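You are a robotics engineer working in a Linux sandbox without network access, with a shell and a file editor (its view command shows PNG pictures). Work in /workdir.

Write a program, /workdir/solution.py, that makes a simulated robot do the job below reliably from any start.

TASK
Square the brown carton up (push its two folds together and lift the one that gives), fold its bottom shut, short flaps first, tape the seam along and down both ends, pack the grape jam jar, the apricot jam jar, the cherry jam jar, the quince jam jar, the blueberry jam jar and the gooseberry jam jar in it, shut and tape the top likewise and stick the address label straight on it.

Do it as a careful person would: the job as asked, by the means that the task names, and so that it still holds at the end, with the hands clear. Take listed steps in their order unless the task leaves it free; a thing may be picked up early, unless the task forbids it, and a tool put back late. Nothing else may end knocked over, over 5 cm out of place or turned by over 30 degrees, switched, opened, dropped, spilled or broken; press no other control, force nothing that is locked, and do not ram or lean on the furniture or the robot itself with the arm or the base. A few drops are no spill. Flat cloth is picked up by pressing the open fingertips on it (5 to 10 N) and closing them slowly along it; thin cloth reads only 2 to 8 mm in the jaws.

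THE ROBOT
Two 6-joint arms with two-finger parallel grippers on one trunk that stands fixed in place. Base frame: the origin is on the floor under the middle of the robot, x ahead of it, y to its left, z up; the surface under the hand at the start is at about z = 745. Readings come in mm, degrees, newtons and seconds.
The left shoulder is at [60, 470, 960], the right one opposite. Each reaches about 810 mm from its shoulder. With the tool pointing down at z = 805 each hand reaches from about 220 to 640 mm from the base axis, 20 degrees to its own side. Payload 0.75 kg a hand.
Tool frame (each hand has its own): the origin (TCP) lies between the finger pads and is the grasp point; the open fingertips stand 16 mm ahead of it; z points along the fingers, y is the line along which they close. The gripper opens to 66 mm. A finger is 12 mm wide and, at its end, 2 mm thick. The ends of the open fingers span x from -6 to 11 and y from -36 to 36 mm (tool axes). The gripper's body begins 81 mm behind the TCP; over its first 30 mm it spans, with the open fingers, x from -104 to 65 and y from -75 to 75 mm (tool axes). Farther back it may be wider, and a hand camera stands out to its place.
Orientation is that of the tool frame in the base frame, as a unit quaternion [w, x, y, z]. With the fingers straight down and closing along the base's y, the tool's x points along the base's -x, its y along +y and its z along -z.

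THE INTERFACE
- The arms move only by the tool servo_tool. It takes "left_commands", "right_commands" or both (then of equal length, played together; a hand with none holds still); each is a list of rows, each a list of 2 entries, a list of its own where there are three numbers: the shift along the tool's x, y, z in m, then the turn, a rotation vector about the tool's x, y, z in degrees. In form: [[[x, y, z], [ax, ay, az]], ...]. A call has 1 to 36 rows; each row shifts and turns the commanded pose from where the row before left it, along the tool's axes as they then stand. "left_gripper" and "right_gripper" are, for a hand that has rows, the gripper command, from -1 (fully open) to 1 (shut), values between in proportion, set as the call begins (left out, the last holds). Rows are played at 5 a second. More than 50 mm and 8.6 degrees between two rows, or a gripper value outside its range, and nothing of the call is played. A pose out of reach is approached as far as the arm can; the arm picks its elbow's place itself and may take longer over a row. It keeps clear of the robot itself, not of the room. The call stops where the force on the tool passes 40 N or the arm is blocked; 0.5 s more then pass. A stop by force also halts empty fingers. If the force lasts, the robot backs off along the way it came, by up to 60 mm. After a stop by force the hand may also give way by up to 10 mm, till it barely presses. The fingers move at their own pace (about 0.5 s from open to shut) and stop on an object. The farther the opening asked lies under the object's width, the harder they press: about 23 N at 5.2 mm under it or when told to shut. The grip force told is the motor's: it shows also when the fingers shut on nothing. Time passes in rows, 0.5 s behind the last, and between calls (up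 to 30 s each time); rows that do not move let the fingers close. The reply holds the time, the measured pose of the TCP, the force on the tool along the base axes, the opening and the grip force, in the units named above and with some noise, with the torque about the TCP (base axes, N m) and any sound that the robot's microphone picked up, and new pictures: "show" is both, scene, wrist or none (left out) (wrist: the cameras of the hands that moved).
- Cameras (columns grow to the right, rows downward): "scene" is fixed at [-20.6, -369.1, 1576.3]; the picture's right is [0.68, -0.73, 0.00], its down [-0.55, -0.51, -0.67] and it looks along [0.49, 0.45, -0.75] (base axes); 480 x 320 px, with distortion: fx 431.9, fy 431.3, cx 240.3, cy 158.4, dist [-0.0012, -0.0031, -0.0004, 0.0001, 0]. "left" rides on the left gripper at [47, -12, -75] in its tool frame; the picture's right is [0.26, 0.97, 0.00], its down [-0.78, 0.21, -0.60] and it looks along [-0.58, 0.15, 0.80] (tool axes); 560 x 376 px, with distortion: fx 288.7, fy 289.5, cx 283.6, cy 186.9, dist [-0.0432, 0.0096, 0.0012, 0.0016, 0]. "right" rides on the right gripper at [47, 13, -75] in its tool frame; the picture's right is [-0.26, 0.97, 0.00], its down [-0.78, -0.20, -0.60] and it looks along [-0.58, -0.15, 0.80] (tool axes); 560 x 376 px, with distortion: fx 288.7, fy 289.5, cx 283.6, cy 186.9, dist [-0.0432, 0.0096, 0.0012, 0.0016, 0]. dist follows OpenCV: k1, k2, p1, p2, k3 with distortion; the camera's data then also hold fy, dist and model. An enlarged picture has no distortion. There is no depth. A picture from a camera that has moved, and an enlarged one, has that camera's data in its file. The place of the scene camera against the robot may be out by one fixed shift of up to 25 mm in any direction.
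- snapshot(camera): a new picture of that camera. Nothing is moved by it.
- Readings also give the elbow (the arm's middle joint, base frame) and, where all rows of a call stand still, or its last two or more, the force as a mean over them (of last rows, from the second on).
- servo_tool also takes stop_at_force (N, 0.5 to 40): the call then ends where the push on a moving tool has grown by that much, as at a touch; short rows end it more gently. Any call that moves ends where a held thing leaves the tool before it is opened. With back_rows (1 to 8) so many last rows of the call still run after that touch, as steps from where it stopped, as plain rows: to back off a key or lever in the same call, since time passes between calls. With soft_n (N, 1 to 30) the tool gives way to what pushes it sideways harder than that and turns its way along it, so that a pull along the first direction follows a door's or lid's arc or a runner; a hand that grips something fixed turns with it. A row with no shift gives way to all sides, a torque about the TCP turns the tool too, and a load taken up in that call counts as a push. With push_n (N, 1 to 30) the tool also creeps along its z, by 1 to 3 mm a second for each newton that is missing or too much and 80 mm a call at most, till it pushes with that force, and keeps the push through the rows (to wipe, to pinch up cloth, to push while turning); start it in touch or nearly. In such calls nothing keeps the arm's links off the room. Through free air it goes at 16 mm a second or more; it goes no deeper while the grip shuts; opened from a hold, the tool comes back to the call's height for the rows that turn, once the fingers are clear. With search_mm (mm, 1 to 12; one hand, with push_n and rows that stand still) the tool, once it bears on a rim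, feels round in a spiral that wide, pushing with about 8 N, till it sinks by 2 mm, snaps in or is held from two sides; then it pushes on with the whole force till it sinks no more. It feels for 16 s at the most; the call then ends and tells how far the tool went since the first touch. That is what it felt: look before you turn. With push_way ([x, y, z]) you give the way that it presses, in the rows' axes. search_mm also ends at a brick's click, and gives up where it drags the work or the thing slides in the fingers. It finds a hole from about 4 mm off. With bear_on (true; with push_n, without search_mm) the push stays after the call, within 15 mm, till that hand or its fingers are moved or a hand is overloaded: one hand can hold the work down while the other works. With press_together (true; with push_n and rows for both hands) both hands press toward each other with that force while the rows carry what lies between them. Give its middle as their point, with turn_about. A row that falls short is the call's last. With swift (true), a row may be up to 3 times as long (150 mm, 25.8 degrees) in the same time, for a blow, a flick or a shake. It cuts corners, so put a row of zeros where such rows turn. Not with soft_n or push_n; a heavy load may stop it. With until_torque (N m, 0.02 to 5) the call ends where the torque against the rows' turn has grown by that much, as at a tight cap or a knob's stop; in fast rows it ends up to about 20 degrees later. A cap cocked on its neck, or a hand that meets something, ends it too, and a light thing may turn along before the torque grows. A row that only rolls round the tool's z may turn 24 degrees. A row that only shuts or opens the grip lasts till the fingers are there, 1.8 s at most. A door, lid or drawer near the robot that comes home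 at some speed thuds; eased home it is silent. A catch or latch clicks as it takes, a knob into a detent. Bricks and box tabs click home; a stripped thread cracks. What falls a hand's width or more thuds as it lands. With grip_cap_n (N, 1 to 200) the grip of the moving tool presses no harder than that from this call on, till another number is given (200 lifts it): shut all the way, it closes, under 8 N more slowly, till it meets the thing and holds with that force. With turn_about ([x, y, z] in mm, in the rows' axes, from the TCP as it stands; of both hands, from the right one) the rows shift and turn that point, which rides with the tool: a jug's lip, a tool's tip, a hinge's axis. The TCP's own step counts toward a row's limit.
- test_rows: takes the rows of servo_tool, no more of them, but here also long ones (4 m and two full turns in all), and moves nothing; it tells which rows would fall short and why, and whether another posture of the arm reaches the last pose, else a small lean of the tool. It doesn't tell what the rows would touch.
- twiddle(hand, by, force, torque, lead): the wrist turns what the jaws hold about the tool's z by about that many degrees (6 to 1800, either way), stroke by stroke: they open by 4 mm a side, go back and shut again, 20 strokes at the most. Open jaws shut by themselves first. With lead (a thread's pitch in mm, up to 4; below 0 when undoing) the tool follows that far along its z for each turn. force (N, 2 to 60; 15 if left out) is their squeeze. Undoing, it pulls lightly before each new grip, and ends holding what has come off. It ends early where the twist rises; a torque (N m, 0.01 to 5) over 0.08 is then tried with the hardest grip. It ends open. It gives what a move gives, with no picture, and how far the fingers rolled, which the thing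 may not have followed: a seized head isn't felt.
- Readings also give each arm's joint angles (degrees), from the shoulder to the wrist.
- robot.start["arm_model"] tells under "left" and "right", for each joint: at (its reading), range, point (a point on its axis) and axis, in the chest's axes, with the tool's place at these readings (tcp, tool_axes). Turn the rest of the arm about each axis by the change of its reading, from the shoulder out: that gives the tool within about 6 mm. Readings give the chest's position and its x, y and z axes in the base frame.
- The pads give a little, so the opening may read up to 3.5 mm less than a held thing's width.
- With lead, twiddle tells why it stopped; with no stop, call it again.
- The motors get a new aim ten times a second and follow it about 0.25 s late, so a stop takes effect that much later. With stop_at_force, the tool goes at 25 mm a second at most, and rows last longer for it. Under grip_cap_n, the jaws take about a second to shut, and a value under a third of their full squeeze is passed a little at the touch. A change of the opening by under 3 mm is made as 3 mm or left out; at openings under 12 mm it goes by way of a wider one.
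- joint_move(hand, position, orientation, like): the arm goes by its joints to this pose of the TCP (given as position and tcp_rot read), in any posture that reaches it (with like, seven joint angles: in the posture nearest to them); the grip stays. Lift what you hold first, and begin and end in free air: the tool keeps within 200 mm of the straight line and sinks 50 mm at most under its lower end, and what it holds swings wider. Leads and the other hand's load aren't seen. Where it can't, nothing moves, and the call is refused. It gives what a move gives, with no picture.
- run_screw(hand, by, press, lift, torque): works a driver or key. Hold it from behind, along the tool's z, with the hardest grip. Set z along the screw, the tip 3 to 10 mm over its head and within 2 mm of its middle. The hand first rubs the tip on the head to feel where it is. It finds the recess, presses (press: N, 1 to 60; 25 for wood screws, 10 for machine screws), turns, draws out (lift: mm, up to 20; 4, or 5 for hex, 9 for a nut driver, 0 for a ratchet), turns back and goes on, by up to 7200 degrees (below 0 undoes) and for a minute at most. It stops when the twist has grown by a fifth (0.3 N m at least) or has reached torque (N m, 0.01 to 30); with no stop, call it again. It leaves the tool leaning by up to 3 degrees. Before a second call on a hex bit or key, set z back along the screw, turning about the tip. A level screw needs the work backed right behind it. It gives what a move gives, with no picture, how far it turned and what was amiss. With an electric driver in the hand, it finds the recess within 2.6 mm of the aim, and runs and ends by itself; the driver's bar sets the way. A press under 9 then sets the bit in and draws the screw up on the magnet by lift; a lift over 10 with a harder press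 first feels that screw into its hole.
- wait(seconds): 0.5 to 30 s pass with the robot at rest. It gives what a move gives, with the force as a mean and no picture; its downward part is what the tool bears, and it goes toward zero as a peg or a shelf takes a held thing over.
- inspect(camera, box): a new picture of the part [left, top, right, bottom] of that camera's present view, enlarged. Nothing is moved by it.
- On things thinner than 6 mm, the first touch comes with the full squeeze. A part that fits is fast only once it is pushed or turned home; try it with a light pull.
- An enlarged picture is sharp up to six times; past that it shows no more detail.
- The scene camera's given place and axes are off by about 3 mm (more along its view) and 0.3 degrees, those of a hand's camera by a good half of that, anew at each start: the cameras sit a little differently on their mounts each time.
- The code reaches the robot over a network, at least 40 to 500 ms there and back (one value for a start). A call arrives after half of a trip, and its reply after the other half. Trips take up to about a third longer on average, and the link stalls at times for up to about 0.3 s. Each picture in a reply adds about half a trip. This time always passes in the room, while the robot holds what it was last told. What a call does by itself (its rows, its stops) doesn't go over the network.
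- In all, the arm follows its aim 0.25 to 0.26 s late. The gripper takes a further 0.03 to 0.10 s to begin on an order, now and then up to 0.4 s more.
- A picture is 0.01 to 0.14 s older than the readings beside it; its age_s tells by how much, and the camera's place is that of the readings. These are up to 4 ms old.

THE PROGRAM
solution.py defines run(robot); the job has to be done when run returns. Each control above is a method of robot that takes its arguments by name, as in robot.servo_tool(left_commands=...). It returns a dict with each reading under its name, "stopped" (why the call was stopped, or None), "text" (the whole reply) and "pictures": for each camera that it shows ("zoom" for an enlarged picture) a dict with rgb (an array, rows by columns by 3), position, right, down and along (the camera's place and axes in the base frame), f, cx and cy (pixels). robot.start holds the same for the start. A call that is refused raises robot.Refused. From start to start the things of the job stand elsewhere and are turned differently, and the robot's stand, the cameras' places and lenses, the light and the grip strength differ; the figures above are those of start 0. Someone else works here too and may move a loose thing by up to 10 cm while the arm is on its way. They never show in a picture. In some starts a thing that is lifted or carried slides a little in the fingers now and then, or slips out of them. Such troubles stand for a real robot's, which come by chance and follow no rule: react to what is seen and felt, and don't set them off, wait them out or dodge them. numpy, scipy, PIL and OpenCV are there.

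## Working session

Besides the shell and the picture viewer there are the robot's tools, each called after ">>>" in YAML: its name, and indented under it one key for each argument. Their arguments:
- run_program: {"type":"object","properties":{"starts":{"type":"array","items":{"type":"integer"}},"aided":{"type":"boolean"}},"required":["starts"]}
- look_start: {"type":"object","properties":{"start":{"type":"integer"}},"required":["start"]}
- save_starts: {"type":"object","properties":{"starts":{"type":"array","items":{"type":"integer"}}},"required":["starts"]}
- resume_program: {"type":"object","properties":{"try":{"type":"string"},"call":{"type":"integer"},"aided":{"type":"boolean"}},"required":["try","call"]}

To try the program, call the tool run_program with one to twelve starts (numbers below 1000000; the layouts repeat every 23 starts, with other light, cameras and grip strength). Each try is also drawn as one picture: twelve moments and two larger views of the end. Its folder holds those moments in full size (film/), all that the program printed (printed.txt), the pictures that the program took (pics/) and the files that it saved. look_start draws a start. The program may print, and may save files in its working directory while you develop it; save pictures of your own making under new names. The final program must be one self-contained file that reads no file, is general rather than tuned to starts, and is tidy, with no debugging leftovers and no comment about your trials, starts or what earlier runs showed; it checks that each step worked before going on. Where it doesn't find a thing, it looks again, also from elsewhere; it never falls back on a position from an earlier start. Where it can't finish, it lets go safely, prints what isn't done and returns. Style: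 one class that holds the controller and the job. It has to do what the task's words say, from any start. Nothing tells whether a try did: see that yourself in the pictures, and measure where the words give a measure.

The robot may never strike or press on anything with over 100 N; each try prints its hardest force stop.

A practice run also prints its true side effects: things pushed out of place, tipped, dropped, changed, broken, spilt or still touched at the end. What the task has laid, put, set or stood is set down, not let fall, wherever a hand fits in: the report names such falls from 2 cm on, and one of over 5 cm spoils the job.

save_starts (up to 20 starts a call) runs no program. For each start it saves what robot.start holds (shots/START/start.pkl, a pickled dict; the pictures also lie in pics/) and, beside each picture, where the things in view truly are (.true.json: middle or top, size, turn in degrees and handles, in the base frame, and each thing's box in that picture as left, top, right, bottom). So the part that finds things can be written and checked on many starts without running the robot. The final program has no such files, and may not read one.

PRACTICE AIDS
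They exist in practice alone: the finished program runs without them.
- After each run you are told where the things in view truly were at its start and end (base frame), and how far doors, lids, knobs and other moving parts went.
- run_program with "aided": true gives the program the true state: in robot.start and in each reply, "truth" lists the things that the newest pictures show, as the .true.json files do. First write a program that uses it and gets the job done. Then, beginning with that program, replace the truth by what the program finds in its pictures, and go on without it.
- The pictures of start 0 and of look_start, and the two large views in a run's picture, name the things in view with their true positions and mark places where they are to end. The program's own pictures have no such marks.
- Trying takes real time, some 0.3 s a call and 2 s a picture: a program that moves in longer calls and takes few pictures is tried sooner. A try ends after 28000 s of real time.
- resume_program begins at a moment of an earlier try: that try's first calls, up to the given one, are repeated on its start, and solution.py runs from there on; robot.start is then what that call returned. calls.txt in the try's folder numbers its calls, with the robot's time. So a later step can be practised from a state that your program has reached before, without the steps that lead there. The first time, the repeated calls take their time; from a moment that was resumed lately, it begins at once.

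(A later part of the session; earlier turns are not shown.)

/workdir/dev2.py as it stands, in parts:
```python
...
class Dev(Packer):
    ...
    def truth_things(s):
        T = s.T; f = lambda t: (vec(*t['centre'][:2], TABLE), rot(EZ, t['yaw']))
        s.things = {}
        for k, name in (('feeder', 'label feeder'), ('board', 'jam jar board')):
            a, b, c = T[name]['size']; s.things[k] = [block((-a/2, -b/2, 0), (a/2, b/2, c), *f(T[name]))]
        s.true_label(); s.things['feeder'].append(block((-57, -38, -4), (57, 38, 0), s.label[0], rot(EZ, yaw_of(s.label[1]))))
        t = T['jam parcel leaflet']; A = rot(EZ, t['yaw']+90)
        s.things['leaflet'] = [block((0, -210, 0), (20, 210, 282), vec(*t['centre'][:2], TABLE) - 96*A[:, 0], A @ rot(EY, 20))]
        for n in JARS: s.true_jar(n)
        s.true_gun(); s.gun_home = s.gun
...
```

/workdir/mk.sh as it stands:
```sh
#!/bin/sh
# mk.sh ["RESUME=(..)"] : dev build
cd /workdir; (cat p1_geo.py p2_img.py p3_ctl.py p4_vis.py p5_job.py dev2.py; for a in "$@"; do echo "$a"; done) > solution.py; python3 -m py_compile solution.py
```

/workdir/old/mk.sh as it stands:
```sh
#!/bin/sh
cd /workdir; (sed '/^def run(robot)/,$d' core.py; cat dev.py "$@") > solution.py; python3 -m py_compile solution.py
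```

>>> run_program:
  starts: [0,1,2,3,5,6,7,8,9,10,11]
  aided: true

```text
start 0: the program ran to its end; ended at 66 s after 45 calls; force stops 0; side effects: none; picture: runs/113_start0/film.png
truly, at the start (base frame, mm): brown carton middle [335.0, 33.0, 747.0], turned 10.0 degrees; grape jam jar middle [436.0, 412.0, 783.0], turned -159.0 degrees; brown carton inside top [342.0, -8.0, 818.0], turned 10.0 degrees; apricot jam jar middle [348.0, 392.0, 783.0], turned 179.0 degrees; cherry jam jar middle [455.0, 327.0, 783.0], turned -147.0 degrees; quince jam jar middle [368.0, 306.0, 783.0], turned -172.0 degrees; blueberry jam jar middle [475.0, 241.0, 783.0], turned -167.0 degrees; gooseberry jam jar middle [387.0, 221.0, 783.0], turned -155.0 degrees; address label middle [489.0, -284.0, 820.0], turned -91.0 degrees; brown carton left bottom flap middle [319.0, -51.0, 753.0], turned to 0.0 degrees (shut 90.0, open 0.0); brown carton left wall middle [305.0, 28.0, 753.0], turned to 2.0 degrees (shut 90.0, open 0.0); brown carton front bottom flap middle [350.0, -49.0, 747.0], turned to 0.0 degrees (shut 90.0, open 0.0); brown carton left top flap middle [291.0, 107.0, 753.0], turned to 0.0 degrees (shut 90.0, open 0.0); brown carton back bottom flap middle [487.0, -24.0, 756.0], turned to 0.0 degrees (shut 90.0, open 0.0); brown carton back wall middle [472.0, 59.0, 756.0], turned to 178.0 degrees (shut 90.0, open 0.0); brown carton front top flap middle [320.0, 116.0, 747.0], turned to 0.0 degrees (shut 90.0, open 0.0)
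truly, at the end (base frame, mm): brown carton middle [335.0, 33.0, 747.0], turned 10.0 degrees; grape jam jar middle [436.0, 412.0, 783.0], turned -159.0 degrees; brown carton inside top [342.0, -8.0, 818.0], turned 10.0 degrees; apricot jam jar middle [348.0, 392.0, 783.0], turned 179.0 degrees; cherry jam jar middle [455.0, 327.0, 783.0], turned -147.0 degrees; quince jam jar middle [368.0, 306.0, 783.0], turned -172.0 degrees; blueberry jam jar middle [475.0, 241.0, 783.0], turned -167.0 degrees; gooseberry jam jar middle [387.0, 221.0, 783.0], turned -155.0 degrees; address label middle [489.0, -284.0, 820.0], turned -91.0 degrees; jam jar board middle [412.0, 316.0, 750.0], turned -167.0 degrees; red tape gun middle [381.0, -466.0, 774.0], turned -11.0 degrees; label feeder middle [515.0, -284.0, 782.0], turned -91.0 degrees; brown carton left top flap middle [291.0, 107.0, 753.0], turned to 0.0 degrees (shut 90.0, open 0.0); brown carton front top flap middle [320.0, 116.0, 747.0], turned to 0.0 degrees (shut 90.0, open 0.0); brown carton back top flap middle [457.0, 141.0, 756.0], turned to 0.0 degrees (shut 90.0, open 0.0); brown carton left bottom flap middle [319.0, -51.0, 753.0], turned to 0.0 degrees (shut 90.0, open 0.0)
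truly, parts that move: brown carton left bottom flap turns from 90 (shut) to 0 (open) degrees: 0 at the start, 0 to 0 on the way, 0 at the end; brown carton left wall turns from 90 (shut) to 0 (open) degrees: 2 at the start, 2 to 2 on the way, 2 at the end; brown carton front bottom flap turns from 90 (shut) to 0 (open) degrees: 0 at the start, 0 to 0 on the way, 0 at the end; brown carton left top flap turns from 90 (shut) to 0 (open) degrees: 0 at the start, 0 to 0 on the way, 0 at the end; brown carton back bottom flap turns from 90 (shut) to 0 (open) degrees: 0 at the start, 0 to 0 on the way, 0 at the end; brown carton back wall turns from 90 (shut) to 0 (open) degrees: 178 at the start, 178 to 178 on the way, 178 at the end; brown carton front top flap turns from 90 (shut) to 0 (open) degrees: 0 at the start, 0 to 0 on the way, 0 at the end; brown carton back top flap turns from 90 (shut) to 0 (open) degrees: 0 at the start, 0 to 0 on the way, 0 at the end

start 1: the program ran to its end; ended at 64 s after 42 calls; force stops 0; side effects: none; picture: runs/113_start1/film.png
truly, at the start (base frame, mm): grape jam jar middle [573.0, 439.0, 783.0], turned 136.0 degrees; brown carton inside top [314.0, -72.0, 818.0], turned 11.0 degrees; apricot jam jar middle [517.0, 510.0, 783.0], turned 114.0 degrees; cherry jam jar middle [504.0, 385.0, 783.0], turned 148.0 degrees; quince jam jar middle [448.0, 455.0, 783.0], turned 123.0 degrees; blueberry jam jar middle [435.0, 330.0, 783.0], turned 128.0 degrees; gooseberry jam jar middle [379.0, 400.0, 783.0], turned 140.0 degrees; address label middle [441.0, -212.0, 820.0], turned -96.0 degrees; brown carton front top flap middle [290.0, 52.0, 747.0], turned to 0.0 degrees (shut 90.0, open 0.0); brown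 carton left wall middle [276.0, -36.0, 753.0], turned to 2.0 degrees (shut 90.0, open 0.0); brown carton left top flap middle [262.0, 43.0, 753.0], turned to 0.0 degrees (shut 90.0, open 0.0); brown carton back wall middle [443.0, -5.0, 756.0], turned to 178.0 degrees (shut 90.0, open 0.0); brown carton back top flap middle [428.0, 78.0, 756.0], turned to 0.0 degrees (shut 90.0, open 0.0); brown carton front bottom flap middle [321.0, -113.0, 747.0], turned to 0.0 degrees (shut 90.0, open 0.0); brown carton left bottom flap middle [291.0, -115.0, 753.0], turned to 0.0 degrees (shut 90.0, open 0.0); brown carton back bottom flap middle [459.0, -87.0, 756.0], turned to 0.0 degrees (shut 90.0, open 0.0)
truly, at the end (base frame, mm): grape jam jar middle [573.0, 439.0, 783.0], turned 136.0 degrees; brown carton inside top [314.0, -72.0, 818.0], turned 11.0 degrees; apricot jam jar middle [517.0, 510.0, 783.0], turned 114.0 degrees; cherry jam jar middle [504.0, 385.0, 783.0], turned 148.0 degrees; quince jam jar middle [448.0, 455.0, 783.0], turned 123.0 degrees; blueberry jam jar middle [435.0, 330.0, 783.0], turned 128.0 degrees; gooseberry jam jar middle [379.0, 400.0, 783.0], turned 140.0 degrees; address label middle [441.0, -212.0, 820.0], turned -96.0 degrees; label feeder middle [467.0, -215.0, 782.0], turned -96.0 degrees; red tape gun middle [407.0, -427.0, 774.0], turned 6.0 degrees; brown carton left bottom flap middle [291.0, -115.0, 753.0], turned to 0.0 degrees (shut 90.0, open 0.0); brown carton front bottom flap middle [321.0, -113.0, 747.0], turned to 0.0 degrees (shut 90.0, open 0.0); jam jar board middle [476.0, 420.0, 750.0], turned 128.0 degrees
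truly, parts that move: brown carton front top flap turns from 90 (shut) to 0 (open) degrees: 0 at the start, 0 to 0 on the way, 0 at the end; brown carton left wall turns from 90 (shut) to 0 (open) degrees: 2 at the start, 2 to 2 on the way, 2 at the end; brown carton left top flap turns from 90 (shut) to 0 (open) degrees: 0 at the start, 0 to 0 on the way, 0 at the end; brown carton back wall turns from 90 (shut) to 0 (open) degrees: 178 at the start, 178 to 178 on the way, 178 at the end; brown carton back top flap turns from 90 (shut) to 0 (open) degrees: 0 at the start, 0 to 0 on the way, 0 at the end; brown carton front bottom flap turns from 90 (shut) to 0 (open) degrees: 0 at the start, 0 to 0 on the way, 0 at the end; brown carton left bottom flap turns from 90 (shut) to 0 (open) degrees: 0 at the start, 0 to 0 on the way, 0 at the end; brown carton back bottom flap turns from 90 (shut) to 0 (open) degrees: 0 at the start, 0 to 0 on the way, 0 at the end
EXC finding the things 'jam parcel leaflet'

start 2: the program ran to its end; ended at 58 s after 42 calls; force stops 0; side effects: none; picture: runs/113_start2/film.png
truly, at the start (base frame, mm): grape jam jar middle [389.0, 363.0, 783.0], turned -61.0 degrees; brown carton inside top [304.0, -100.0, 818.0], turned 1.0 degrees; apricot jam jar middle [422.0, 279.0, 783.0], turned -83.0 degrees; cherry jam jar middle [471.0, 395.0, 783.0], turned -49.0 degrees; quince jam jar middle [504.0, 311.0, 783.0], turned -74.0 degrees; blueberry jam jar middle [553.0, 427.0, 783.0], turned -69.0 degrees; gooseberry jam jar middle [586.0, 343.0, 783.0], turned -57.0 degrees; address label middle [406.0, -248.0, 820.0], turned -79.0 degrees; brown carton left wall middle [273.0, -58.0, 753.0], turned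 to 2.0 degrees (shut 90.0, open 0.0); brown carton left top flap middle [271.0, 22.0, 753.0], turned to 0.0 degrees (shut 90.0, open 0.0); brown carton front top flap middle [301.0, 26.0, 747.0], turned to 0.0 degrees (shut 90.0, open 0.0); brown carton left bottom flap middle [275.0, -138.0, 753.0], turned to 0.0 degrees (shut 90.0, open 0.0); brown carton front bottom flap middle [305.0, -141.0, 747.0], turned to 0.0 degrees (shut 90.0, open 0.0); brown carton back wall middle [443.0, -55.0, 756.0], turned to 178.0 degrees (shut 90.0, open 0.0); brown carton back top flap middle [441.0, 29.0, 756.0], turned to 0.0 degrees (shut 90.0, open 0.0); jam jar board middle [488.0, 353.0, 750.0], turned -69.0 degrees
truly, at the end (base frame, mm): grape jam jar middle [389.0, 363.0, 783.0], turned -61.0 degrees; brown carton inside top [304.0, -100.0, 818.0], turned 1.0 degrees; apricot jam jar middle [422.0, 279.0, 783.0], turned -83.0 degrees; cherry jam jar middle [471.0, 395.0, 783.0], turned -49.0 degrees; quince jam jar middle [504.0, 311.0, 783.0], turned -74.0 degrees; blueberry jam jar middle [553.0, 427.0, 783.0], turned -69.0 degrees; gooseberry jam jar middle [586.0, 343.0, 783.0], turned -57.0 degrees; address label middle [406.0, -248.0, 820.0], turned -79.0 degrees; label feeder middle [431.0, -243.0, 782.0], turned -79.0 degrees; brown carton left bottom flap middle [275.0, -138.0, 753.0], turned to 0.0 degrees (shut 90.0, open 0.0); brown carton front bottom flap middle [305.0, -141.0, 747.0], turned to 0.0 degrees (shut 90.0, open 0.0); red tape gun middle [401.0, -478.0, 774.0], turned -8.0 degrees; brown carton back bottom flap middle [445.0, -138.0, 756.0], turned to 0.0 degrees (shut 90.0, open 0.0); jam jar board middle [488.0, 353.0, 750.0], turned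 -69.0 degrees; brown carton left wall middle [273.0, -58.0, 753.0], turned to 2.0 degrees (shut 90.0, open 0.0)
truly, parts that move: brown carton left wall turns from 90 (shut) to 0 (open) degrees: 2 at the start, 2 to 2 on the way, 2 at the end; brown carton left top flap turns from 90 (shut) to 0 (open) degrees: 0 at the start, 0 to 0 on the way, 0 at the end; brown carton front top flap turns from 90 (shut) to 0 (open) degrees: 0 at the start, 0 to 0 on the way, 0 at the end; brown carton left bottom flap turns from 90 (shut) to 0 (open) degrees: 0 at the start, 0 to 0 on the way, 0 at the end; brown carton front bottom flap turns from 90 (shut) to 0 (open) degrees: 0 at the start, 0 to 0 on the way, 0 at the end; brown carton back wall turns from 90 (shut) to 0 (open) degrees: 178 at the start, 178 to 178 on the way, 178 at the end; brown carton back top flap turns from 90 (shut) to 0 (open) degrees: 0 at the start, 0 to 0 on the way, 0 at the end; brown carton back bottom flap turns from 90 (shut) to 0 (open) degrees: 0 at the start, 0 to 0 on the way, 0 at the end
EXC finding the things 'jam parcel leaflet'

start 3: the program ran to its end; ended at 66 s after 42 calls; force stops 0; side effects: none; picture: runs/113_start3/film.png
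truly, at the start (base frame, mm): grape jam jar middle [409.0, 277.0, 783.0], turned 100.0 degrees; brown carton inside top [331.0, -66.0, 818.0], turned -17.0 degrees; apricot jam jar middle [407.0, 367.0, 783.0], turned 78.0 degrees; cherry jam jar middle [321.0, 275.0, 783.0], turned 112.0 degrees; quince jam jar middle [319.0, 365.0, 783.0], turned 87.0 degrees; blueberry jam jar middle [233.0, 273.0, 783.0], turned 92.0 degrees; gooseberry jam jar middle [231.0, 363.0, 783.0], turned 104.0 degrees; address label middle [484.0, -313.0, 820.0], turned -103.0 degrees; brown carton left wall middle [314.0, -17.0, 753.0], turned to 2.0 degrees (shut 90.0, open 0.0); brown carton left bottom flap middle [291.0, -93.0, 753.0], turned to 0.0 degrees (shut 90.0, open 0.0); brown carton left top flap middle [337.0, 60.0, 753.0], turned to 0.0 degrees (shut 90.0, open 0.0); brown carton front bottom flap middle [319.0, -106.0, 747.0], turned to 0.0 degrees (shut 90.0, open 0.0); brown carton front top flap middle [367.0, 54.0, 747.0], turned to 0.0 degrees (shut 90.0, open 0.0); brown carton back wall middle [477.0, -66.0, 756.0], turned to 178.0 degrees (shut 90.0, open 0.0); brown carton back bottom flap middle [453.0, -147.0, 756.0], turned to 0.0 degrees (shut 90.0, open 0.0); brown carton back top flap middle [501.0, 14.0, 756.0], turned to 0.0 degrees (shut 90.0, open 0.0)
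truly, at the end (base frame, mm): brown carton middle [343.0, -26.0, 747.0], turned -17.0 degrees; grape jam jar middle [409.0, 277.0, 783.0], turned 100.0 degrees; brown carton inside top [331.0, -66.0, 818.0], turned -17.0 degrees; apricot jam jar middle [407.0, 367.0, 783.0], turned 78.0 degrees; cherry jam jar middle [321.0, 275.0, 783.0], turned 112.0 degrees; quince jam jar middle [319.0, 365.0, 783.0], turned 87.0 degrees; blueberry jam jar middle [233.0, 273.0, 783.0], turned 92.0 degrees; gooseberry jam jar middle [231.0, 363.0, 783.0], turned 104.0 degrees; address label middle [484.0, -313.0, 820.0], turned -103.0 degrees; jam jar board middle [320.0, 320.0, 750.0], turned 92.0 degrees; label feeder middle [510.0, -318.0, 782.0], turned -103.0 degrees; brown carton left bottom flap middle [291.0, -93.0, 753.0], turned to 0.0 degrees (shut 90.0, open 0.0); brown carton front bottom flap middle [319.0, -106.0, 747.0], turned to 0.0 degrees (shut 90.0, open 0.0); brown carton back bottom flap middle [453.0, -147.0, 756.0], turned to 0.0 degrees (shut 90.0, open 0.0); red tape gun middle [407.0, -518.0, 774.0], turned 3.0 degrees; brown carton left top flap middle [337.0, 60.0, 753.0], turned to 0.0 degrees (shut 90.0, open 0.0)
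truly, parts that move: brown carton left wall turns from 90 (shut) to 0 (open) degrees: 2 at the start, 2 to 2 on the way, 2 at the end; brown carton left bottom flap turns from 90 (shut) to 0 (open) degrees: 0 at the start, 0 to 0 on the way, 0 at the end; brown carton left top flap turns from 90 (shut) to 0 (open) degrees: 0 at the start, 0 to 0 on the way, 0 at the end; brown carton front bottom flap turns from 90 (shut) to 0 (open) degrees: 0 at the start, 0 to 0 on the way, 0 at the end; brown carton front top flap turns from 90 (shut) to 0 (open) degrees: 0 at the start, 0 to 0 on the way, 0 at the end; brown carton back wall turns from 90 (shut) to 0 (open) degrees: 178 at the start, 178 to 178 on the way, 178 at the end; brown carton back bottom flap turns from 90 (shut) to 0 (open) degrees: 0 at the start, 0 to 0 on the way, 0 at the end; brown carton back top flap turns from 90 (shut) to 0 (open) degrees: 0 at the start, 0 to 0 on the way, 0 at the end
EXC finding the things 'jam parcel leaflet'

start 5: the program ran to its end; ended at 71 s after 45 calls; force stops 0; side effects: none; picture: runs/113_start5/film.png
truly, at the start (base frame, mm): grape jam jar middle [246.0, 241.0, 783.0], turned -63.0 degrees; brown carton inside top [295.0, -126.0, 818.0], turned -3.0 degrees; apricot jam jar middle [274.0, 156.0, 783.0], turned -85.0 degrees; cherry jam jar middle [329.0, 269.0, 783.0], turned -51.0 degrees; quince jam jar middle [358.0, 184.0, 783.0], turned -76.0 degrees; blueberry jam jar middle [412.0, 297.0, 783.0], turned -71.0 degrees; gooseberry jam jar middle [441.0, 212.0, 783.0], turned -59.0 degrees; address label middle [411.0, -288.0, 820.0], turned -122.0 degrees; brown carton left wall middle [268.0, -82.0, 753.0], turned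 to 2.0 degrees (shut 90.0, open 0.0); brown carton left top flap middle [272.0, -2.0, 753.0], turned to 0.0 degrees (shut 90.0, open 0.0); brown carton front top flap middle [303.0, 0.0, 747.0], turned to 0.0 degrees (shut 90.0, open 0.0); brown carton left bottom flap middle [263.0, -162.0, 753.0], turned to 0.0 degrees (shut 90.0, open 0.0); brown carton front bottom flap middle [293.0, -167.0, 747.0], turned to 0.0 degrees (shut 90.0, open 0.0); brown carton back wall middle [437.0, -92.0, 756.0], turned to 178.0 degrees (shut 90.0, open 0.0); brown carton back top flap middle [442.0, -8.0, 756.0], turned to 0.0 degrees (shut 90.0, open 0.0); jam jar board middle [343.0, 227.0, 750.0], turned -71.0 degrees
truly, at the end (base frame, mm): grape jam jar middle [246.0, 241.0, 783.0], turned -63.0 degrees; brown carton inside top [295.0, -126.0, 818.0], turned -3.0 degrees; apricot jam jar middle [274.0, 156.0, 783.0], turned -85.0 degrees; cherry jam jar middle [329.0, 269.0, 783.0], turned -51.0 degrees; quince jam jar middle [358.0, 184.0, 783.0], turned -76.0 degrees; blueberry jam jar middle [412.0, 297.0, 783.0], turned -71.0 degrees; gooseberry jam jar middle [441.0, 212.0, 783.0], turned -59.0 degrees; address label middle [411.0, -288.0, 820.0], turned -122.0 degrees; label feeder middle [433.0, -301.0, 782.0], turned -122.0 degrees; jam jar board middle [343.0, 227.0, 750.0], turned -71.0 degrees; brown carton left bottom flap middle [263.0, -162.0, 753.0], turned to 0.0 degrees (shut 90.0, open 0.0); brown carton front bottom flap middle [293.0, -167.0, 747.0], turned to 0.0 degrees (shut 90.0, open 0.0); red tape gun middle [347.0, -492.0, 774.0], turned -1.0 degrees; brown carton back bottom flap middle [432.0, -175.0, 756.0], turned to 0.0 degrees (shut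 90.0, open 0.0); brown carton left wall middle [268.0, -82.0, 753.0], turned to 2.0 degrees (shut 90.0, open 0.0); brown carton back wall middle [437.0, -92.0, 756.0], turned to 178.0 degrees (shut 90.0, open 0.0)
truly, parts that move: brown carton left wall turns from 90 (shut) to 0 (open) degrees: 2 at the start, 2 to 2 on the way, 2 at the end; brown carton left top flap turns from 90 (shut) to 0 (open) degrees: 0 at the start, 0 to 0 on the way, 0 at the end; brown carton front top flap turns from 90 (shut) to 0 (open) degrees: 0 at the start, 0 to 0 on the way, 0 at the end; brown carton left bottom flap turns from 90 (shut) to 0 (open) degrees: 0 at the start, 0 to 0 on the way, 0 at the end; brown carton front bottom flap turns from 90 (shut) to 0 (open) degrees: 0 at the start, 0 to 0 on the way, 0 at the end; brown carton back wall turns from 90 (shut) to 0 (open) degrees: 178 at the start, 178 to 178 on the way, 178 at the end; brown carton back top flap turns from 90 (shut) to 0 (open) degrees: 0 at the start, 0 to 0 on the way, 0 at the end; brown carton back bottom flap turns from 90 (shut) to 0 (open) degrees: 0 at the start, 0 to 0 on the way, 0 at the end

start 6: the program ran to its end; ended at 64 s after 45 calls; force stops 0; side effects: none; picture: runs/113_start6/film.png
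truly, at the start (base frame, mm): brown carton middle [362.0, 123.0, 747.0], turned -70.0 degrees; grape jam jar middle [487.0, 352.0, 783.0], turned 67.0 degrees; brown carton inside top [323.0, 109.0, 818.0], turned -70.0 degrees; apricot jam jar middle [533.0, 429.0, 783.0], turned 45.0 degrees; cherry jam jar middle [411.0, 397.0, 783.0], turned 79.0 degrees; quince jam jar middle [457.0, 474.0, 783.0], turned 54.0 degrees; blueberry jam jar middle [336.0, 442.0, 783.0], turned 59.0 degrees; gooseberry jam jar middle [382.0, 519.0, 783.0], turned 71.0 degrees; address label middle [466.0, -175.0, 820.0], turned -91.0 degrees; brown carton back bottom flap middle [330.0, -37.0, 756.0], turned to 0.0 degrees (shut 90.0, open 0.0); brown carton front bottom flap middle [283.0, 95.0, 747.0], turned to 0.0 degrees (shut 90.0, open 0.0); brown carton left bottom flap middle [277.0, 125.0, 753.0], turned to 0.0 degrees (shut 90.0, open 0.0); brown carton back wall middle [409.0, -9.0, 756.0], turned to 178.0 degrees (shut 90.0, open 0.0); brown carton left wall middle [352.0, 152.0, 753.0], turned to 2.0 degrees (shut 90.0, open 0.0); brown carton back top flap middle [488.0, 20.0, 756.0], turned to 0.0 degrees (shut 90.0, open 0.0); brown carton front top flap middle [441.0, 151.0, 747.0], turned to 0.0 degrees (shut 90.0, open 0.0)
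truly, at the end (base frame, mm): grape jam jar middle [487.0, 352.0, 783.0], turned 67.0 degrees; brown carton inside top [323.0, 109.0, 818.0], turned -70.0 degrees; apricot jam jar middle [533.0, 429.0, 783.0], turned 45.0 degrees; cherry jam jar middle [411.0, 397.0, 783.0], turned 79.0 degrees; quince jam jar middle [457.0, 474.0, 783.0], turned 54.0 degrees; blueberry jam jar middle [336.0, 442.0, 783.0], turned 59.0 degrees; gooseberry jam jar middle [382.0, 519.0, 783.0], turned 71.0 degrees; address label middle [466.0, -175.0, 820.0], turned -91.0 degrees; red tape gun middle [400.0, -322.0, 774.0], turned 0.0 degrees; brown carton left wall middle [352.0, 152.0, 753.0], turned to 2.0 degrees (shut 90.0, open 0.0); brown carton left bottom flap middle [277.0, 125.0, 753.0], turned to 0.0 degrees (shut 90.0, open 0.0); brown carton left top flap middle [427.0, 178.0, 753.0], turned to 0.0 degrees (shut 90.0, open 0.0); label feeder middle [492.0, -175.0, 782.0], turned -91.0 degrees; jam jar board middle [434.0, 436.0, 750.0], turned 59.0 degrees; brown carton front bottom flap middle [283.0, 95.0, 747.0], turned to 0.0 degrees (shut 90.0, open 0.0); brown carton front top flap middle [441.0, 151.0, 747.0], turned to 0.0 degrees (shut 90.0, open 0.0)
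truly, parts that move: brown carton back bottom flap turns from 90 (shut) to 0 (open) degrees: 0 at the start, 0 to 0 on the way, 0 at the end; brown carton front bottom flap turns from 90 (shut) to 0 (open) degrees: 0 at the start, 0 to 0 on the way, 0 at the end; brown carton left bottom flap turns from 90 (shut) to 0 (open) degrees: 0 at the start, 0 to 0 on the way, 0 at the end; brown carton back wall turns from 90 (shut) to 0 (open) degrees: 178 at the start, 178 to 178 on the way, 178 at the end; brown carton left wall turns from 90 (shut) to 0 (open) degrees: 2 at the start, 2 to 2 on the way, 2 at the end; brown carton back top flap turns from 90 (shut) to 0 (open) degrees: 0 at the start, 0 to 0 on the way, 0 at the end; brown carton front top flap turns from 90 (shut) to 0 (open) degrees: 0 at the start, 0 to 0 on the way, 0 at the end; brown carton left top flap turns from 90 (shut) to 0 (open) degrees: 0 at the start, 0 to 0 on the way, 0 at the end

start 7: the program ran to its end; ended at 65 s after 42 calls; force stops 0; side effects: none; picture: runs/113_start7/film.png
truly, at the start (base frame, mm): brown carton middle [395.0, 70.0, 747.0], turned -23.0 degrees; grape jam jar middle [443.0, 450.0, 783.0], turned -92.0 degrees; brown carton inside top [378.0, 31.0, 818.0], turned -23.0 degrees; apricot jam jar middle [427.0, 362.0, 783.0], turned -114.0 degrees; cherry jam jar middle [530.0, 434.0, 783.0], turned -80.0 degrees; quince jam jar middle [514.0, 346.0, 783.0], turned -105.0 degrees; blueberry jam jar middle [616.0, 419.0, 783.0], turned -100.0 degrees; gooseberry jam jar middle [600.0, 330.0, 783.0], turned -88.0 degrees; address label middle [519.0, -188.0, 820.0], turned -123.0 degrees; brown carton left bottom flap middle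 [336.0, 8.0, 753.0], turned to 0.0 degrees (shut 90.0, open 0.0); brown carton front bottom flap middle [362.0, -7.0, 747.0], turned to 0.0 degrees (shut 90.0, open 0.0); brown carton left wall middle [367.0, 82.0, 753.0], turned to 2.0 degrees (shut 90.0, open 0.0); brown carton back bottom flap middle [490.0, -63.0, 756.0], turned to 0.0 degrees (shut 90.0, open 0.0); brown carton left top flap middle [399.0, 155.0, 753.0], turned to 0.0 degrees (shut 90.0, open 0.0); brown carton back wall middle [524.0, 14.0, 756.0], turned to 178.0 degrees (shut 90.0, open 0.0); brown carton front top flap middle [428.0, 147.0, 747.0], turned to 0.0 degrees (shut 90.0, open 0.0)
truly, at the end (base frame, mm): brown carton middle [395.0, 70.0, 747.0], turned -23.0 degrees; grape jam jar middle [443.0, 450.0, 783.0], turned -92.0 degrees; brown carton inside top [378.0, 31.0, 818.0], turned -23.0 degrees; apricot jam jar middle [427.0, 362.0, 783.0], turned -114.0 degrees; cherry jam jar middle [530.0, 434.0, 783.0], turned -80.0 degrees; quince jam jar middle [514.0, 346.0, 783.0], turned -105.0 degrees; blueberry jam jar middle [616.0, 419.0, 783.0], turned -100.0 degrees; gooseberry jam jar middle [600.0, 330.0, 783.0], turned -88.0 degrees; address label middle [519.0, -188.0, 820.0], turned -123.0 degrees; red tape gun middle [417.0, -404.0, 774.0], turned 4.0 degrees; brown carton left top flap middle [399.0, 155.0, 753.0], turned to 0.0 degrees (shut 90.0, open 0.0); brown carton front top flap middle [428.0, 147.0, 747.0], turned to 0.0 degrees (shut 90.0, open 0.0); label feeder middle [541.0, -202.0, 782.0], turned -123.0 degrees; brown carton left wall middle [367.0, 82.0, 753.0], turned to 2.0 degrees (shut 90.0, open 0.0)
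truly, parts that move: brown carton left bottom flap turns from 90 (shut) to 0 (open) degrees: 0 at the start, 0 to 0 on the way, 0 at the end; brown carton front bottom flap turns from 90 (shut) to 0 (open) degrees: 0 at the start, 0 to 0 on the way, 0 at the end; brown carton left wall turns from 90 (shut) to 0 (open) degrees: 2 at the start, 2 to 2 on the way, 2 at the end; brown carton back bottom flap turns from 90 (shut) to 0 (open) degrees: 0 at the start, 0 to 0 on the way, 0 at the end; brown carton left top flap turns from 90 (shut) to 0 (open) degrees: 0 at the start, 0 to 0 on the way, 0 at the end; brown carton back wall turns from 90 (shut) to 0 (open) degrees: 178 at the start, 178 to 178 on the way, 178 at the end; brown carton front top flap turns from 90 (shut) to 0 (open) degrees: 0 at the start, 0 to 0 on the way, 0 at the end; brown carton back top flap turns from 90 (shut) to 0 (open) degrees: 0 at the start, 0 to 0 on the way, 0 at the end
EXC finding the things 'jam parcel leaflet'

start 8: the program ran to its end; ended at 64 s after 45 calls; force stops 0; side effects: none; picture: runs/113_start8/film.png
truly, at the start (base frame, mm): grape jam jar middle [435.0, 336.0, 783.0], turned 14.0 degrees; brown carton inside top [320.0, 14.0, 818.0], turned -2.0 degrees; apricot jam jar middle [524.0, 345.0, 783.0], turned -8.0 degrees; cherry jam jar middle [425.0, 423.0, 783.0], turned 26.0 degrees; quince jam jar middle [515.0, 433.0, 783.0], turned 1.0 degrees; blueberry jam jar middle [416.0, 511.0, 783.0], turned 6.0 degrees; gooseberry jam jar middle [505.0, 520.0, 783.0], turned 18.0 degrees; address label middle [421.0, -208.0, 820.0], turned -81.0 degrees; brown carton left wall middle [291.0, 57.0, 753.0], turned to 2.0 degrees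 (shut 90.0, open 0.0); brown carton left bottom flap middle [289.0, -23.0, 753.0], turned to 0.0 degrees (shut 90.0, open 0.0); brown carton left top flap middle [294.0, 137.0, 753.0], turned to 0.0 degrees (shut 90.0, open 0.0); brown carton front bottom flap middle [319.0, -28.0, 747.0], turned to 0.0 degrees (shut 90.0, open 0.0); brown carton front top flap middle [324.0, 140.0, 747.0], turned to 0.0 degrees (shut 90.0, open 0.0); brown carton back wall middle [461.0, 52.0, 756.0], turned to 178.0 degrees (shut 90.0, open 0.0); jam jar board middle [470.0, 428.0, 750.0], turned 6.0 degrees; brown carton back bottom flap middle [459.0, -32.0, 756.0], turned to 0.0 degrees (shut 90.0, open 0.0)
truly, at the end (base frame, mm): grape jam jar middle [435.0, 336.0, 783.0], turned 14.0 degrees; brown carton inside top [320.0, 14.0, 818.0], turned -2.0 degrees; apricot jam jar middle [524.0, 345.0, 783.0], turned -8.0 degrees; cherry jam jar middle [425.0, 423.0, 783.0], turned 26.0 degrees; quince jam jar middle [515.0, 433.0, 783.0], turned 1.0 degrees; blueberry jam jar middle [416.0, 511.0, 783.0], turned 6.0 degrees; gooseberry jam jar middle [505.0, 520.0, 783.0], turned 18.0 degrees; address label middle [421.0, -208.0, 820.0], turned -81.0 degrees; label feeder middle [447.0, -204.0, 782.0], turned -81.0 degrees; red tape gun middle [380.0, -428.0, 774.0], turned -20.0 degrees; brown carton left top flap middle [294.0, 137.0, 753.0], turned to 0.0 degrees (shut 90.0, open 0.0); brown carton front top flap middle [324.0, 140.0, 747.0], turned to 0.0 degrees (shut 90.0, open 0.0); jam jar board middle [470.0, 428.0, 750.0], turned 6.0 degrees; brown carton back top flap middle [464.0, 136.0, 756.0], turned to 0.0 degrees (shut 90.0, open 0.0); brown carton left wall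 middle [291.0, 57.0, 753.0], turned to 2.0 degrees (shut 90.0, open 0.0)
truly, parts that move: brown carton left wall turns from 90 (shut) to 0 (open) degrees: 2 at the start, 2 to 2 on the way, 2 at the end; brown carton left bottom flap turns from 90 (shut) to 0 (open) degrees: 0 at the start, 0 to 0 on the way, 0 at the end; brown carton left top flap turns from 90 (shut) to 0 (open) degrees: 0 at the start, 0 to 0 on the way, 0 at the end; brown carton front bottom flap turns from 90 (shut) to 0 (open) degrees: 0 at the start, 0 to 0 on the way, 0 at the end; brown carton front top flap turns from 90 (shut) to 0 (open) degrees: 0 at the start, 0 to 0 on the way, 0 at the end; brown carton back wall turns from 90 (shut) to 0 (open) degrees: 178 at the start, 178 to 178 on the way, 178 at the end; brown carton back bottom flap turns from 90 (shut) to 0 (open) degrees: 0 at the start, 0 to 0 on the way, 0 at the end; brown carton back top flap turns from 90 (shut) to 0 (open) degrees: 0 at the start, 0 to 0 on the way, 0 at the end

start 9: the program ran to its end; ended at 77 s after 45 calls; force stops 0; side effects: none; picture: runs/113_start9/film.png
truly, at the start (base frame, mm): brown carton middle [343.0, 113.0, 747.0], turned -94.0 degrees; grape jam jar middle [406.0, 480.0, 783.0], turned -117.0 degrees; brown carton inside top [301.0, 116.0, 818.0], turned -94.0 degrees; apricot jam jar middle [355.0, 406.0, 783.0], turned -139.0 degrees; cherry jam jar middle [479.0, 430.0, 783.0], turned -105.0 degrees; quince jam jar middle [427.0, 356.0, 783.0], turned -130.0 degrees; blueberry jam jar middle [551.0, 379.0, 783.0], turned -125.0 degrees; gooseberry jam jar middle [499.0, 306.0, 783.0], turned -113.0 degrees; address label middle [457.0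, -231.0, 820.0], turned -81.0 degrees; brown carton back bottom flap middle [249.0, -20.0, 756.0], turned to 0.0 degrees (shut 90.0, open 0.0); brown carton back wall middle [333.0, -26.0, 756.0], turned to 178.0 degrees (shut 90.0, open 0.0); brown carton front bottom flap middle [259.0, 119.0, 747.0], turned to 0.0 degrees (shut 90.0, open 0.0); brown carton left bottom flap middle [266.0, 149.0, 753.0], turned to 0.0 degrees (shut 90.0, open 0.0); brown carton left wall middle [345.0, 143.0, 753.0], turned to 2.0 degrees (shut 90.0, open 0.0); brown carton back top flap middle [416.0, -33.0, 756.0], turned to 0.0 degrees (shut 90.0, open 0.0); brown carton front top flap middle [427.0, 107.0, 747.0], turned to 0.0 degrees (shut 90.0, open 0.0)
truly, at the end (base frame, mm): brown carton middle [343.0, 113.0, 747.0], turned -94.0 degrees; grape jam jar middle [406.0, 480.0, 783.0], turned -117.0 degrees; brown carton inside top [301.0, 116.0, 818.0], turned -94.0 degrees; apricot jam jar middle [355.0, 406.0, 783.0], turned -139.0 degrees; cherry jam jar middle [479.0, 430.0, 783.0], turned -105.0 degrees; quince jam jar middle [427.0, 356.0, 783.0], turned -130.0 degrees; blueberry jam jar middle [551.0, 379.0, 783.0], turned -125.0 degrees; gooseberry jam jar middle [499.0, 306.0, 783.0], turned -113.0 degrees; address label middle [457.0, -231.0, 820.0], turned -81.0 degrees; red tape gun middle [355.0, -435.0, 774.0], turned 16.0 degrees; label feeder middle [483.0, -227.0, 782.0], turned -81.0 degrees; brown carton left bottom flap middle [266.0, 149.0, 753.0], turned to 0.0 degrees (shut 90.0, open 0.0); brown carton left wall middle [345.0, 143.0, 753.0], turned to 2.0 degrees (shut 90.0, open 0.0); jam jar board middle [453.0, 393.0, 750.0], turned -125.0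 degrees; brown carton front bottom flap middle [259.0, 119.0, 747.0], turned to 0.0 degrees (shut 90.0, open 0.0); brown carton left top flap middle [425.0, 137.0, 753.0], turned to 0.0 degrees (shut 90.0, open 0.0)
truly, parts that move: brown carton back bottom flap turns from 90 (shut) to 0 (open) degrees: 0 at the start, 0 to 0 on the way, 0 at the end; brown carton back wall turns from 90 (shut) to 0 (open) degrees: 178 at the start, 178 to 178 on the way, 178 at the end; brown carton front bottom flap turns from 90 (shut) to 0 (open) degrees: 0 at the start, 0 to 0 on the way, 0 at the end; brown carton left bottom flap turns from 90 (shut) to 0 (open) degrees: 0 at the start, 0 to 0 on the way, 0 at the end; brown carton left wall turns from 90 (shut) to 0 (open) degrees: 2 at the start, 2 to 2 on the way, 2 at the end; brown carton back top flap turns from 90 (shut) to 0 (open) degrees: 0 at the start, 0 to 0 on the way, 0 at the end; brown carton front top flap turns from 90 (shut) to 0 (open) degrees: 0 at the start, 0 to 0 on the way, 0 at the end; brown carton left top flap turns from 90 (shut) to 0 (open) degrees: 0 at the start, 0 to 0 on the way, 0 at the end

start 10: the program ran to its end; ended at 64 s after 42 calls; force stops 0; side effects: none; picture: runs/113_start10/film.png
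truly, at the start (base frame, mm): brown carton middle [381.0, 30.0, 747.0], turned -6.0 degrees; grape jam jar middle [361.0, 350.0, 783.0], turned -87.0 degrees; brown carton inside top [377.0, -12.0, 818.0], turned -6.0 degrees; apricot jam jar middle [352.0, 260.0, 783.0], turned -109.0 degrees; cherry jam jar middle [448.0, 342.0, 783.0], turned -75.0 degrees; quince jam jar middle [440.0, 252.0, 783.0], turned -100.0 degrees; blueberry jam jar middle [536.0, 333.0, 783.0], turned -95.0 degrees; gooseberry jam jar middle [527.0, 244.0, 783.0], turned -83.0 degrees; address label middle [454.0, -177.0, 820.0], turned -103.0 degrees; brown carton left wall middle [351.0, 33.0, 753.0], turned to 2.0 degrees (shut 90.0, open 0.0); brown carton left bottom flap middle [343.0, -47.0, 753.0], turned to 0.0 degrees (shut 90.0, open 0.0); brown carton front bottom flap middle [373.0, -54.0, 747.0], turned to 0.0 degrees (shut 90.0, open 0.0); brown carton left top flap middle [359.0, 112.0, 753.0], turned to 0.0 degrees (shut 90.0, open 0.0); brown carton front top flap middle [390.0, 113.0, 747.0], turned to 0.0 degrees (shut 90.0, open 0.0); jam jar board middle [444.0, 297.0, 750.0], turned -95.0 degrees; brown carton back wall middle [520.0, 16.0, 756.0], turned to 178.0 degrees (shut 90.0, open 0.0)
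truly, at the end (base frame, mm): brown carton middle [381.0, 30.0, 747.0], turned -6.0 degrees; grape jam jar middle [361.0, 350.0, 783.0], turned -87.0 degrees; brown carton inside top [377.0, -12.0, 818.0], turned -6.0 degrees; apricot jam jar middle [352.0, 260.0, 783.0], turned -109.0 degrees; cherry jam jar middle [448.0, 342.0, 783.0], turned -75.0 degrees; quince jam jar middle [440.0, 252.0, 783.0], turned -100.0 degrees; blueberry jam jar middle [536.0, 333.0, 783.0], turned -95.0 degrees; gooseberry jam jar middle [527.0, 244.0, 783.0], turned -83.0 degrees; address label middle [454.0, -177.0, 820.0], turned -103.0 degrees; red tape gun middle [351.0, -384.0, 774.0], turned -5.0 degrees; jam jar board middle [444.0, 297.0, 750.0], turned -95.0 degrees; label feeder middle [479.0, -183.0, 782.0], turned -103.0 degrees; brown carton left top flap middle [359.0, 112.0, 753.0], turned to 0.0 degrees (shut 90.0, open 0.0); brown carton front top flap middle [390.0, 113.0, 747.0], turned to 0.0 degrees (shut 90.0, open 0.0)
truly, parts that move: brown carton left wall turns from 90 (shut) to 0 (open) degrees: 2 at the start, 2 to 2 on the way, 2 at the end; brown carton left bottom flap turns from 90 (shut) to 0 (open) degrees: 0 at the start, 0 to 0 on the way, 0 at the end; brown carton front bottom flap turns from 90 (shut) to 0 (open) degrees: 0 at the start, 0 to 0 on the way, 0 at the end; brown carton left top flap turns from 90 (shut) to 0 (open) degrees: 0 at the start, 0 to 0 on the way, 0 at the end; brown carton front top flap turns from 90 (shut) to 0 (open) degrees: 0 at the start, 0 to 0 on the way, 0 at the end; brown carton back wall turns from 90 (shut) to 0 (open) degrees: 178 at the start, 178 to 178 on the way, 178 at the end; brown carton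 back bottom flap turns from 90 (shut) to 0 (open) degrees: 0 at the start, 0 to 0 on the way, 0 at the end; brown carton back top flap turns from 90 (shut) to 0 (open) degrees: 0 at the start, 0 to 0 on the way, 0 at the end
EXC finding the things 'jam parcel leaflet'

start 11: the program ran to its end; ended at 75 s after 42 calls; force stops 0; side effects: none; picture: runs/113_start11/film.png
truly, at the start (base frame, mm): brown carton middle [308.0, 45.0, 747.0], turned 13.0 degrees; grape jam jar middle [426.0, 258.0, 783.0], turned 36.0 degrees; brown carton inside top [318.0, 4.0, 818.0], turned 13.0 degrees; apricot jam jar middle [506.0, 300.0, 783.0], turned 14.0 degrees; cherry jam jar middle [385.0, 336.0, 783.0], turned 48.0 degrees; quince jam jar middle [465.0, 378.0, 783.0], turned 23.0 degrees; blueberry jam jar middle [345.0, 414.0, 783.0], turned 28.0 degrees; gooseberry jam jar middle [424.0, 456.0, 783.0], turned 40.0 degrees; address label middle [474.0, -202.0, 820.0], turned -107.0 degrees; brown carton left wall middle [279.0, 39.0, 753.0], turned to 2.0 degrees (shut 90.0, open 0.0); brown carton left bottom flap middle [297.0, -39.0, 753.0], turned to 0.0 degrees (shut 90.0, open 0.0); brown carton left top flap middle [260.0, 116.0, 753.0], turned to 0.0 degrees (shut 90.0, open 0.0); brown carton front bottom flap middle [327.0, -36.0, 747.0], turned to 0.0 degrees (shut 90.0, open 0.0); brown carton front top flap middle [289.0, 127.0, 747.0], turned to 0.0 degrees (shut 90.0, open 0.0); brown carton back wall middle [444.0, 77.0, 756.0], turned to 178.0 degrees (shut 90.0, open 0.0); brown carton back bottom flap middle [463.0, -4.0, 756.0], turned to 0.0 degrees (shut 90.0, open 0.0)
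truly, at the end (base frame, mm): brown carton middle [308.0, 45.0, 747.0], turned 13.0 degrees; grape jam jar middle [426.0, 258.0, 783.0], turned 36.0 degrees; brown carton inside top [318.0, 4.0, 818.0], turned 13.0 degrees; apricot jam jar middle [506.0, 300.0, 783.0], turned 14.0 degrees; cherry jam jar middle [385.0, 336.0, 783.0], turned 48.0 degrees; quince jam jar middle [465.0, 378.0, 783.0], turned 23.0 degrees; blueberry jam jar middle [345.0, 414.0, 783.0], turned 28.0 degrees; gooseberry jam jar middle [424.0, 456.0, 783.0], turned 40.0 degrees; address label middle [474.0, -202.0, 820.0], turned -107.0 degrees; red tape gun middle [397.0, -431.0, 774.0], turned 7.0 degrees; jam jar board middle [425.0, 357.0, 750.0], turned 28.0 degrees; label feeder middle [499.0, -209.0, 782.0], turned -107.0 degrees; brown carton back top flap middle [425.0, 159.0, 756.0], turned to 0.0 degrees (shut 90.0, open 0.0); brown carton front top flap middle [289.0, 127.0, 747.0], turned to 0.0 degrees (shut 90.0, open 0.0); brown carton left top flap middle [260.0, 116.0, 753.0], turned to 0.0 degrees (shut 90.0, open 0.0)
truly, parts that move: brown carton left wall turns from 90 (shut) to 0 (open) degrees: 2 at the start, 2 to 2 on the way, 2 at the end; brown carton left bottom flap turns from 90 (shut) to 0 (open) degrees: 0 at the start, 0 to 0 on the way, 0 at the end; brown carton left top flap turns from 90 (shut) to 0 (open) degrees: 0 at the start, 0 to 0 on the way, 0 at the end; brown carton front bottom flap turns from 90 (shut) to 0 (open) degrees: 0 at the start, 0 to 0 on the way, 0 at the end; brown carton front top flap turns from 90 (shut) to 0 (open) degrees: 0 at the start, 0 to 0 on the way, 0 at the end; brown carton back wall turns from 90 (shut) to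 0 (open) degrees: 178 at the start, 178 to 178 on the way, 178 at the end; brown carton back bottom flap turns from 90 (shut) to 0 (open) degrees: 0 at the start, 0 to 0 on the way, 0 at the end; brown carton back top flap turns from 90 (shut) to 0 (open) degrees: 0 at the start, 0 to 0 on the way, 0 at the end
EXC finding the things 'jam parcel leaflet'
```

```bash
cd /workdir && python3 - <<'E'
s=open('dev2.py').read()
s=s.replace("t = T['jam parcel leaflet']; A","t = T.get('jam parcel leaflet', dict(centre=[720, 0], yaw=-90)); A")
open('dev2.py','w').write(s)
E
./mk.sh "UNTIL=1"
```

```text
(no output)
```

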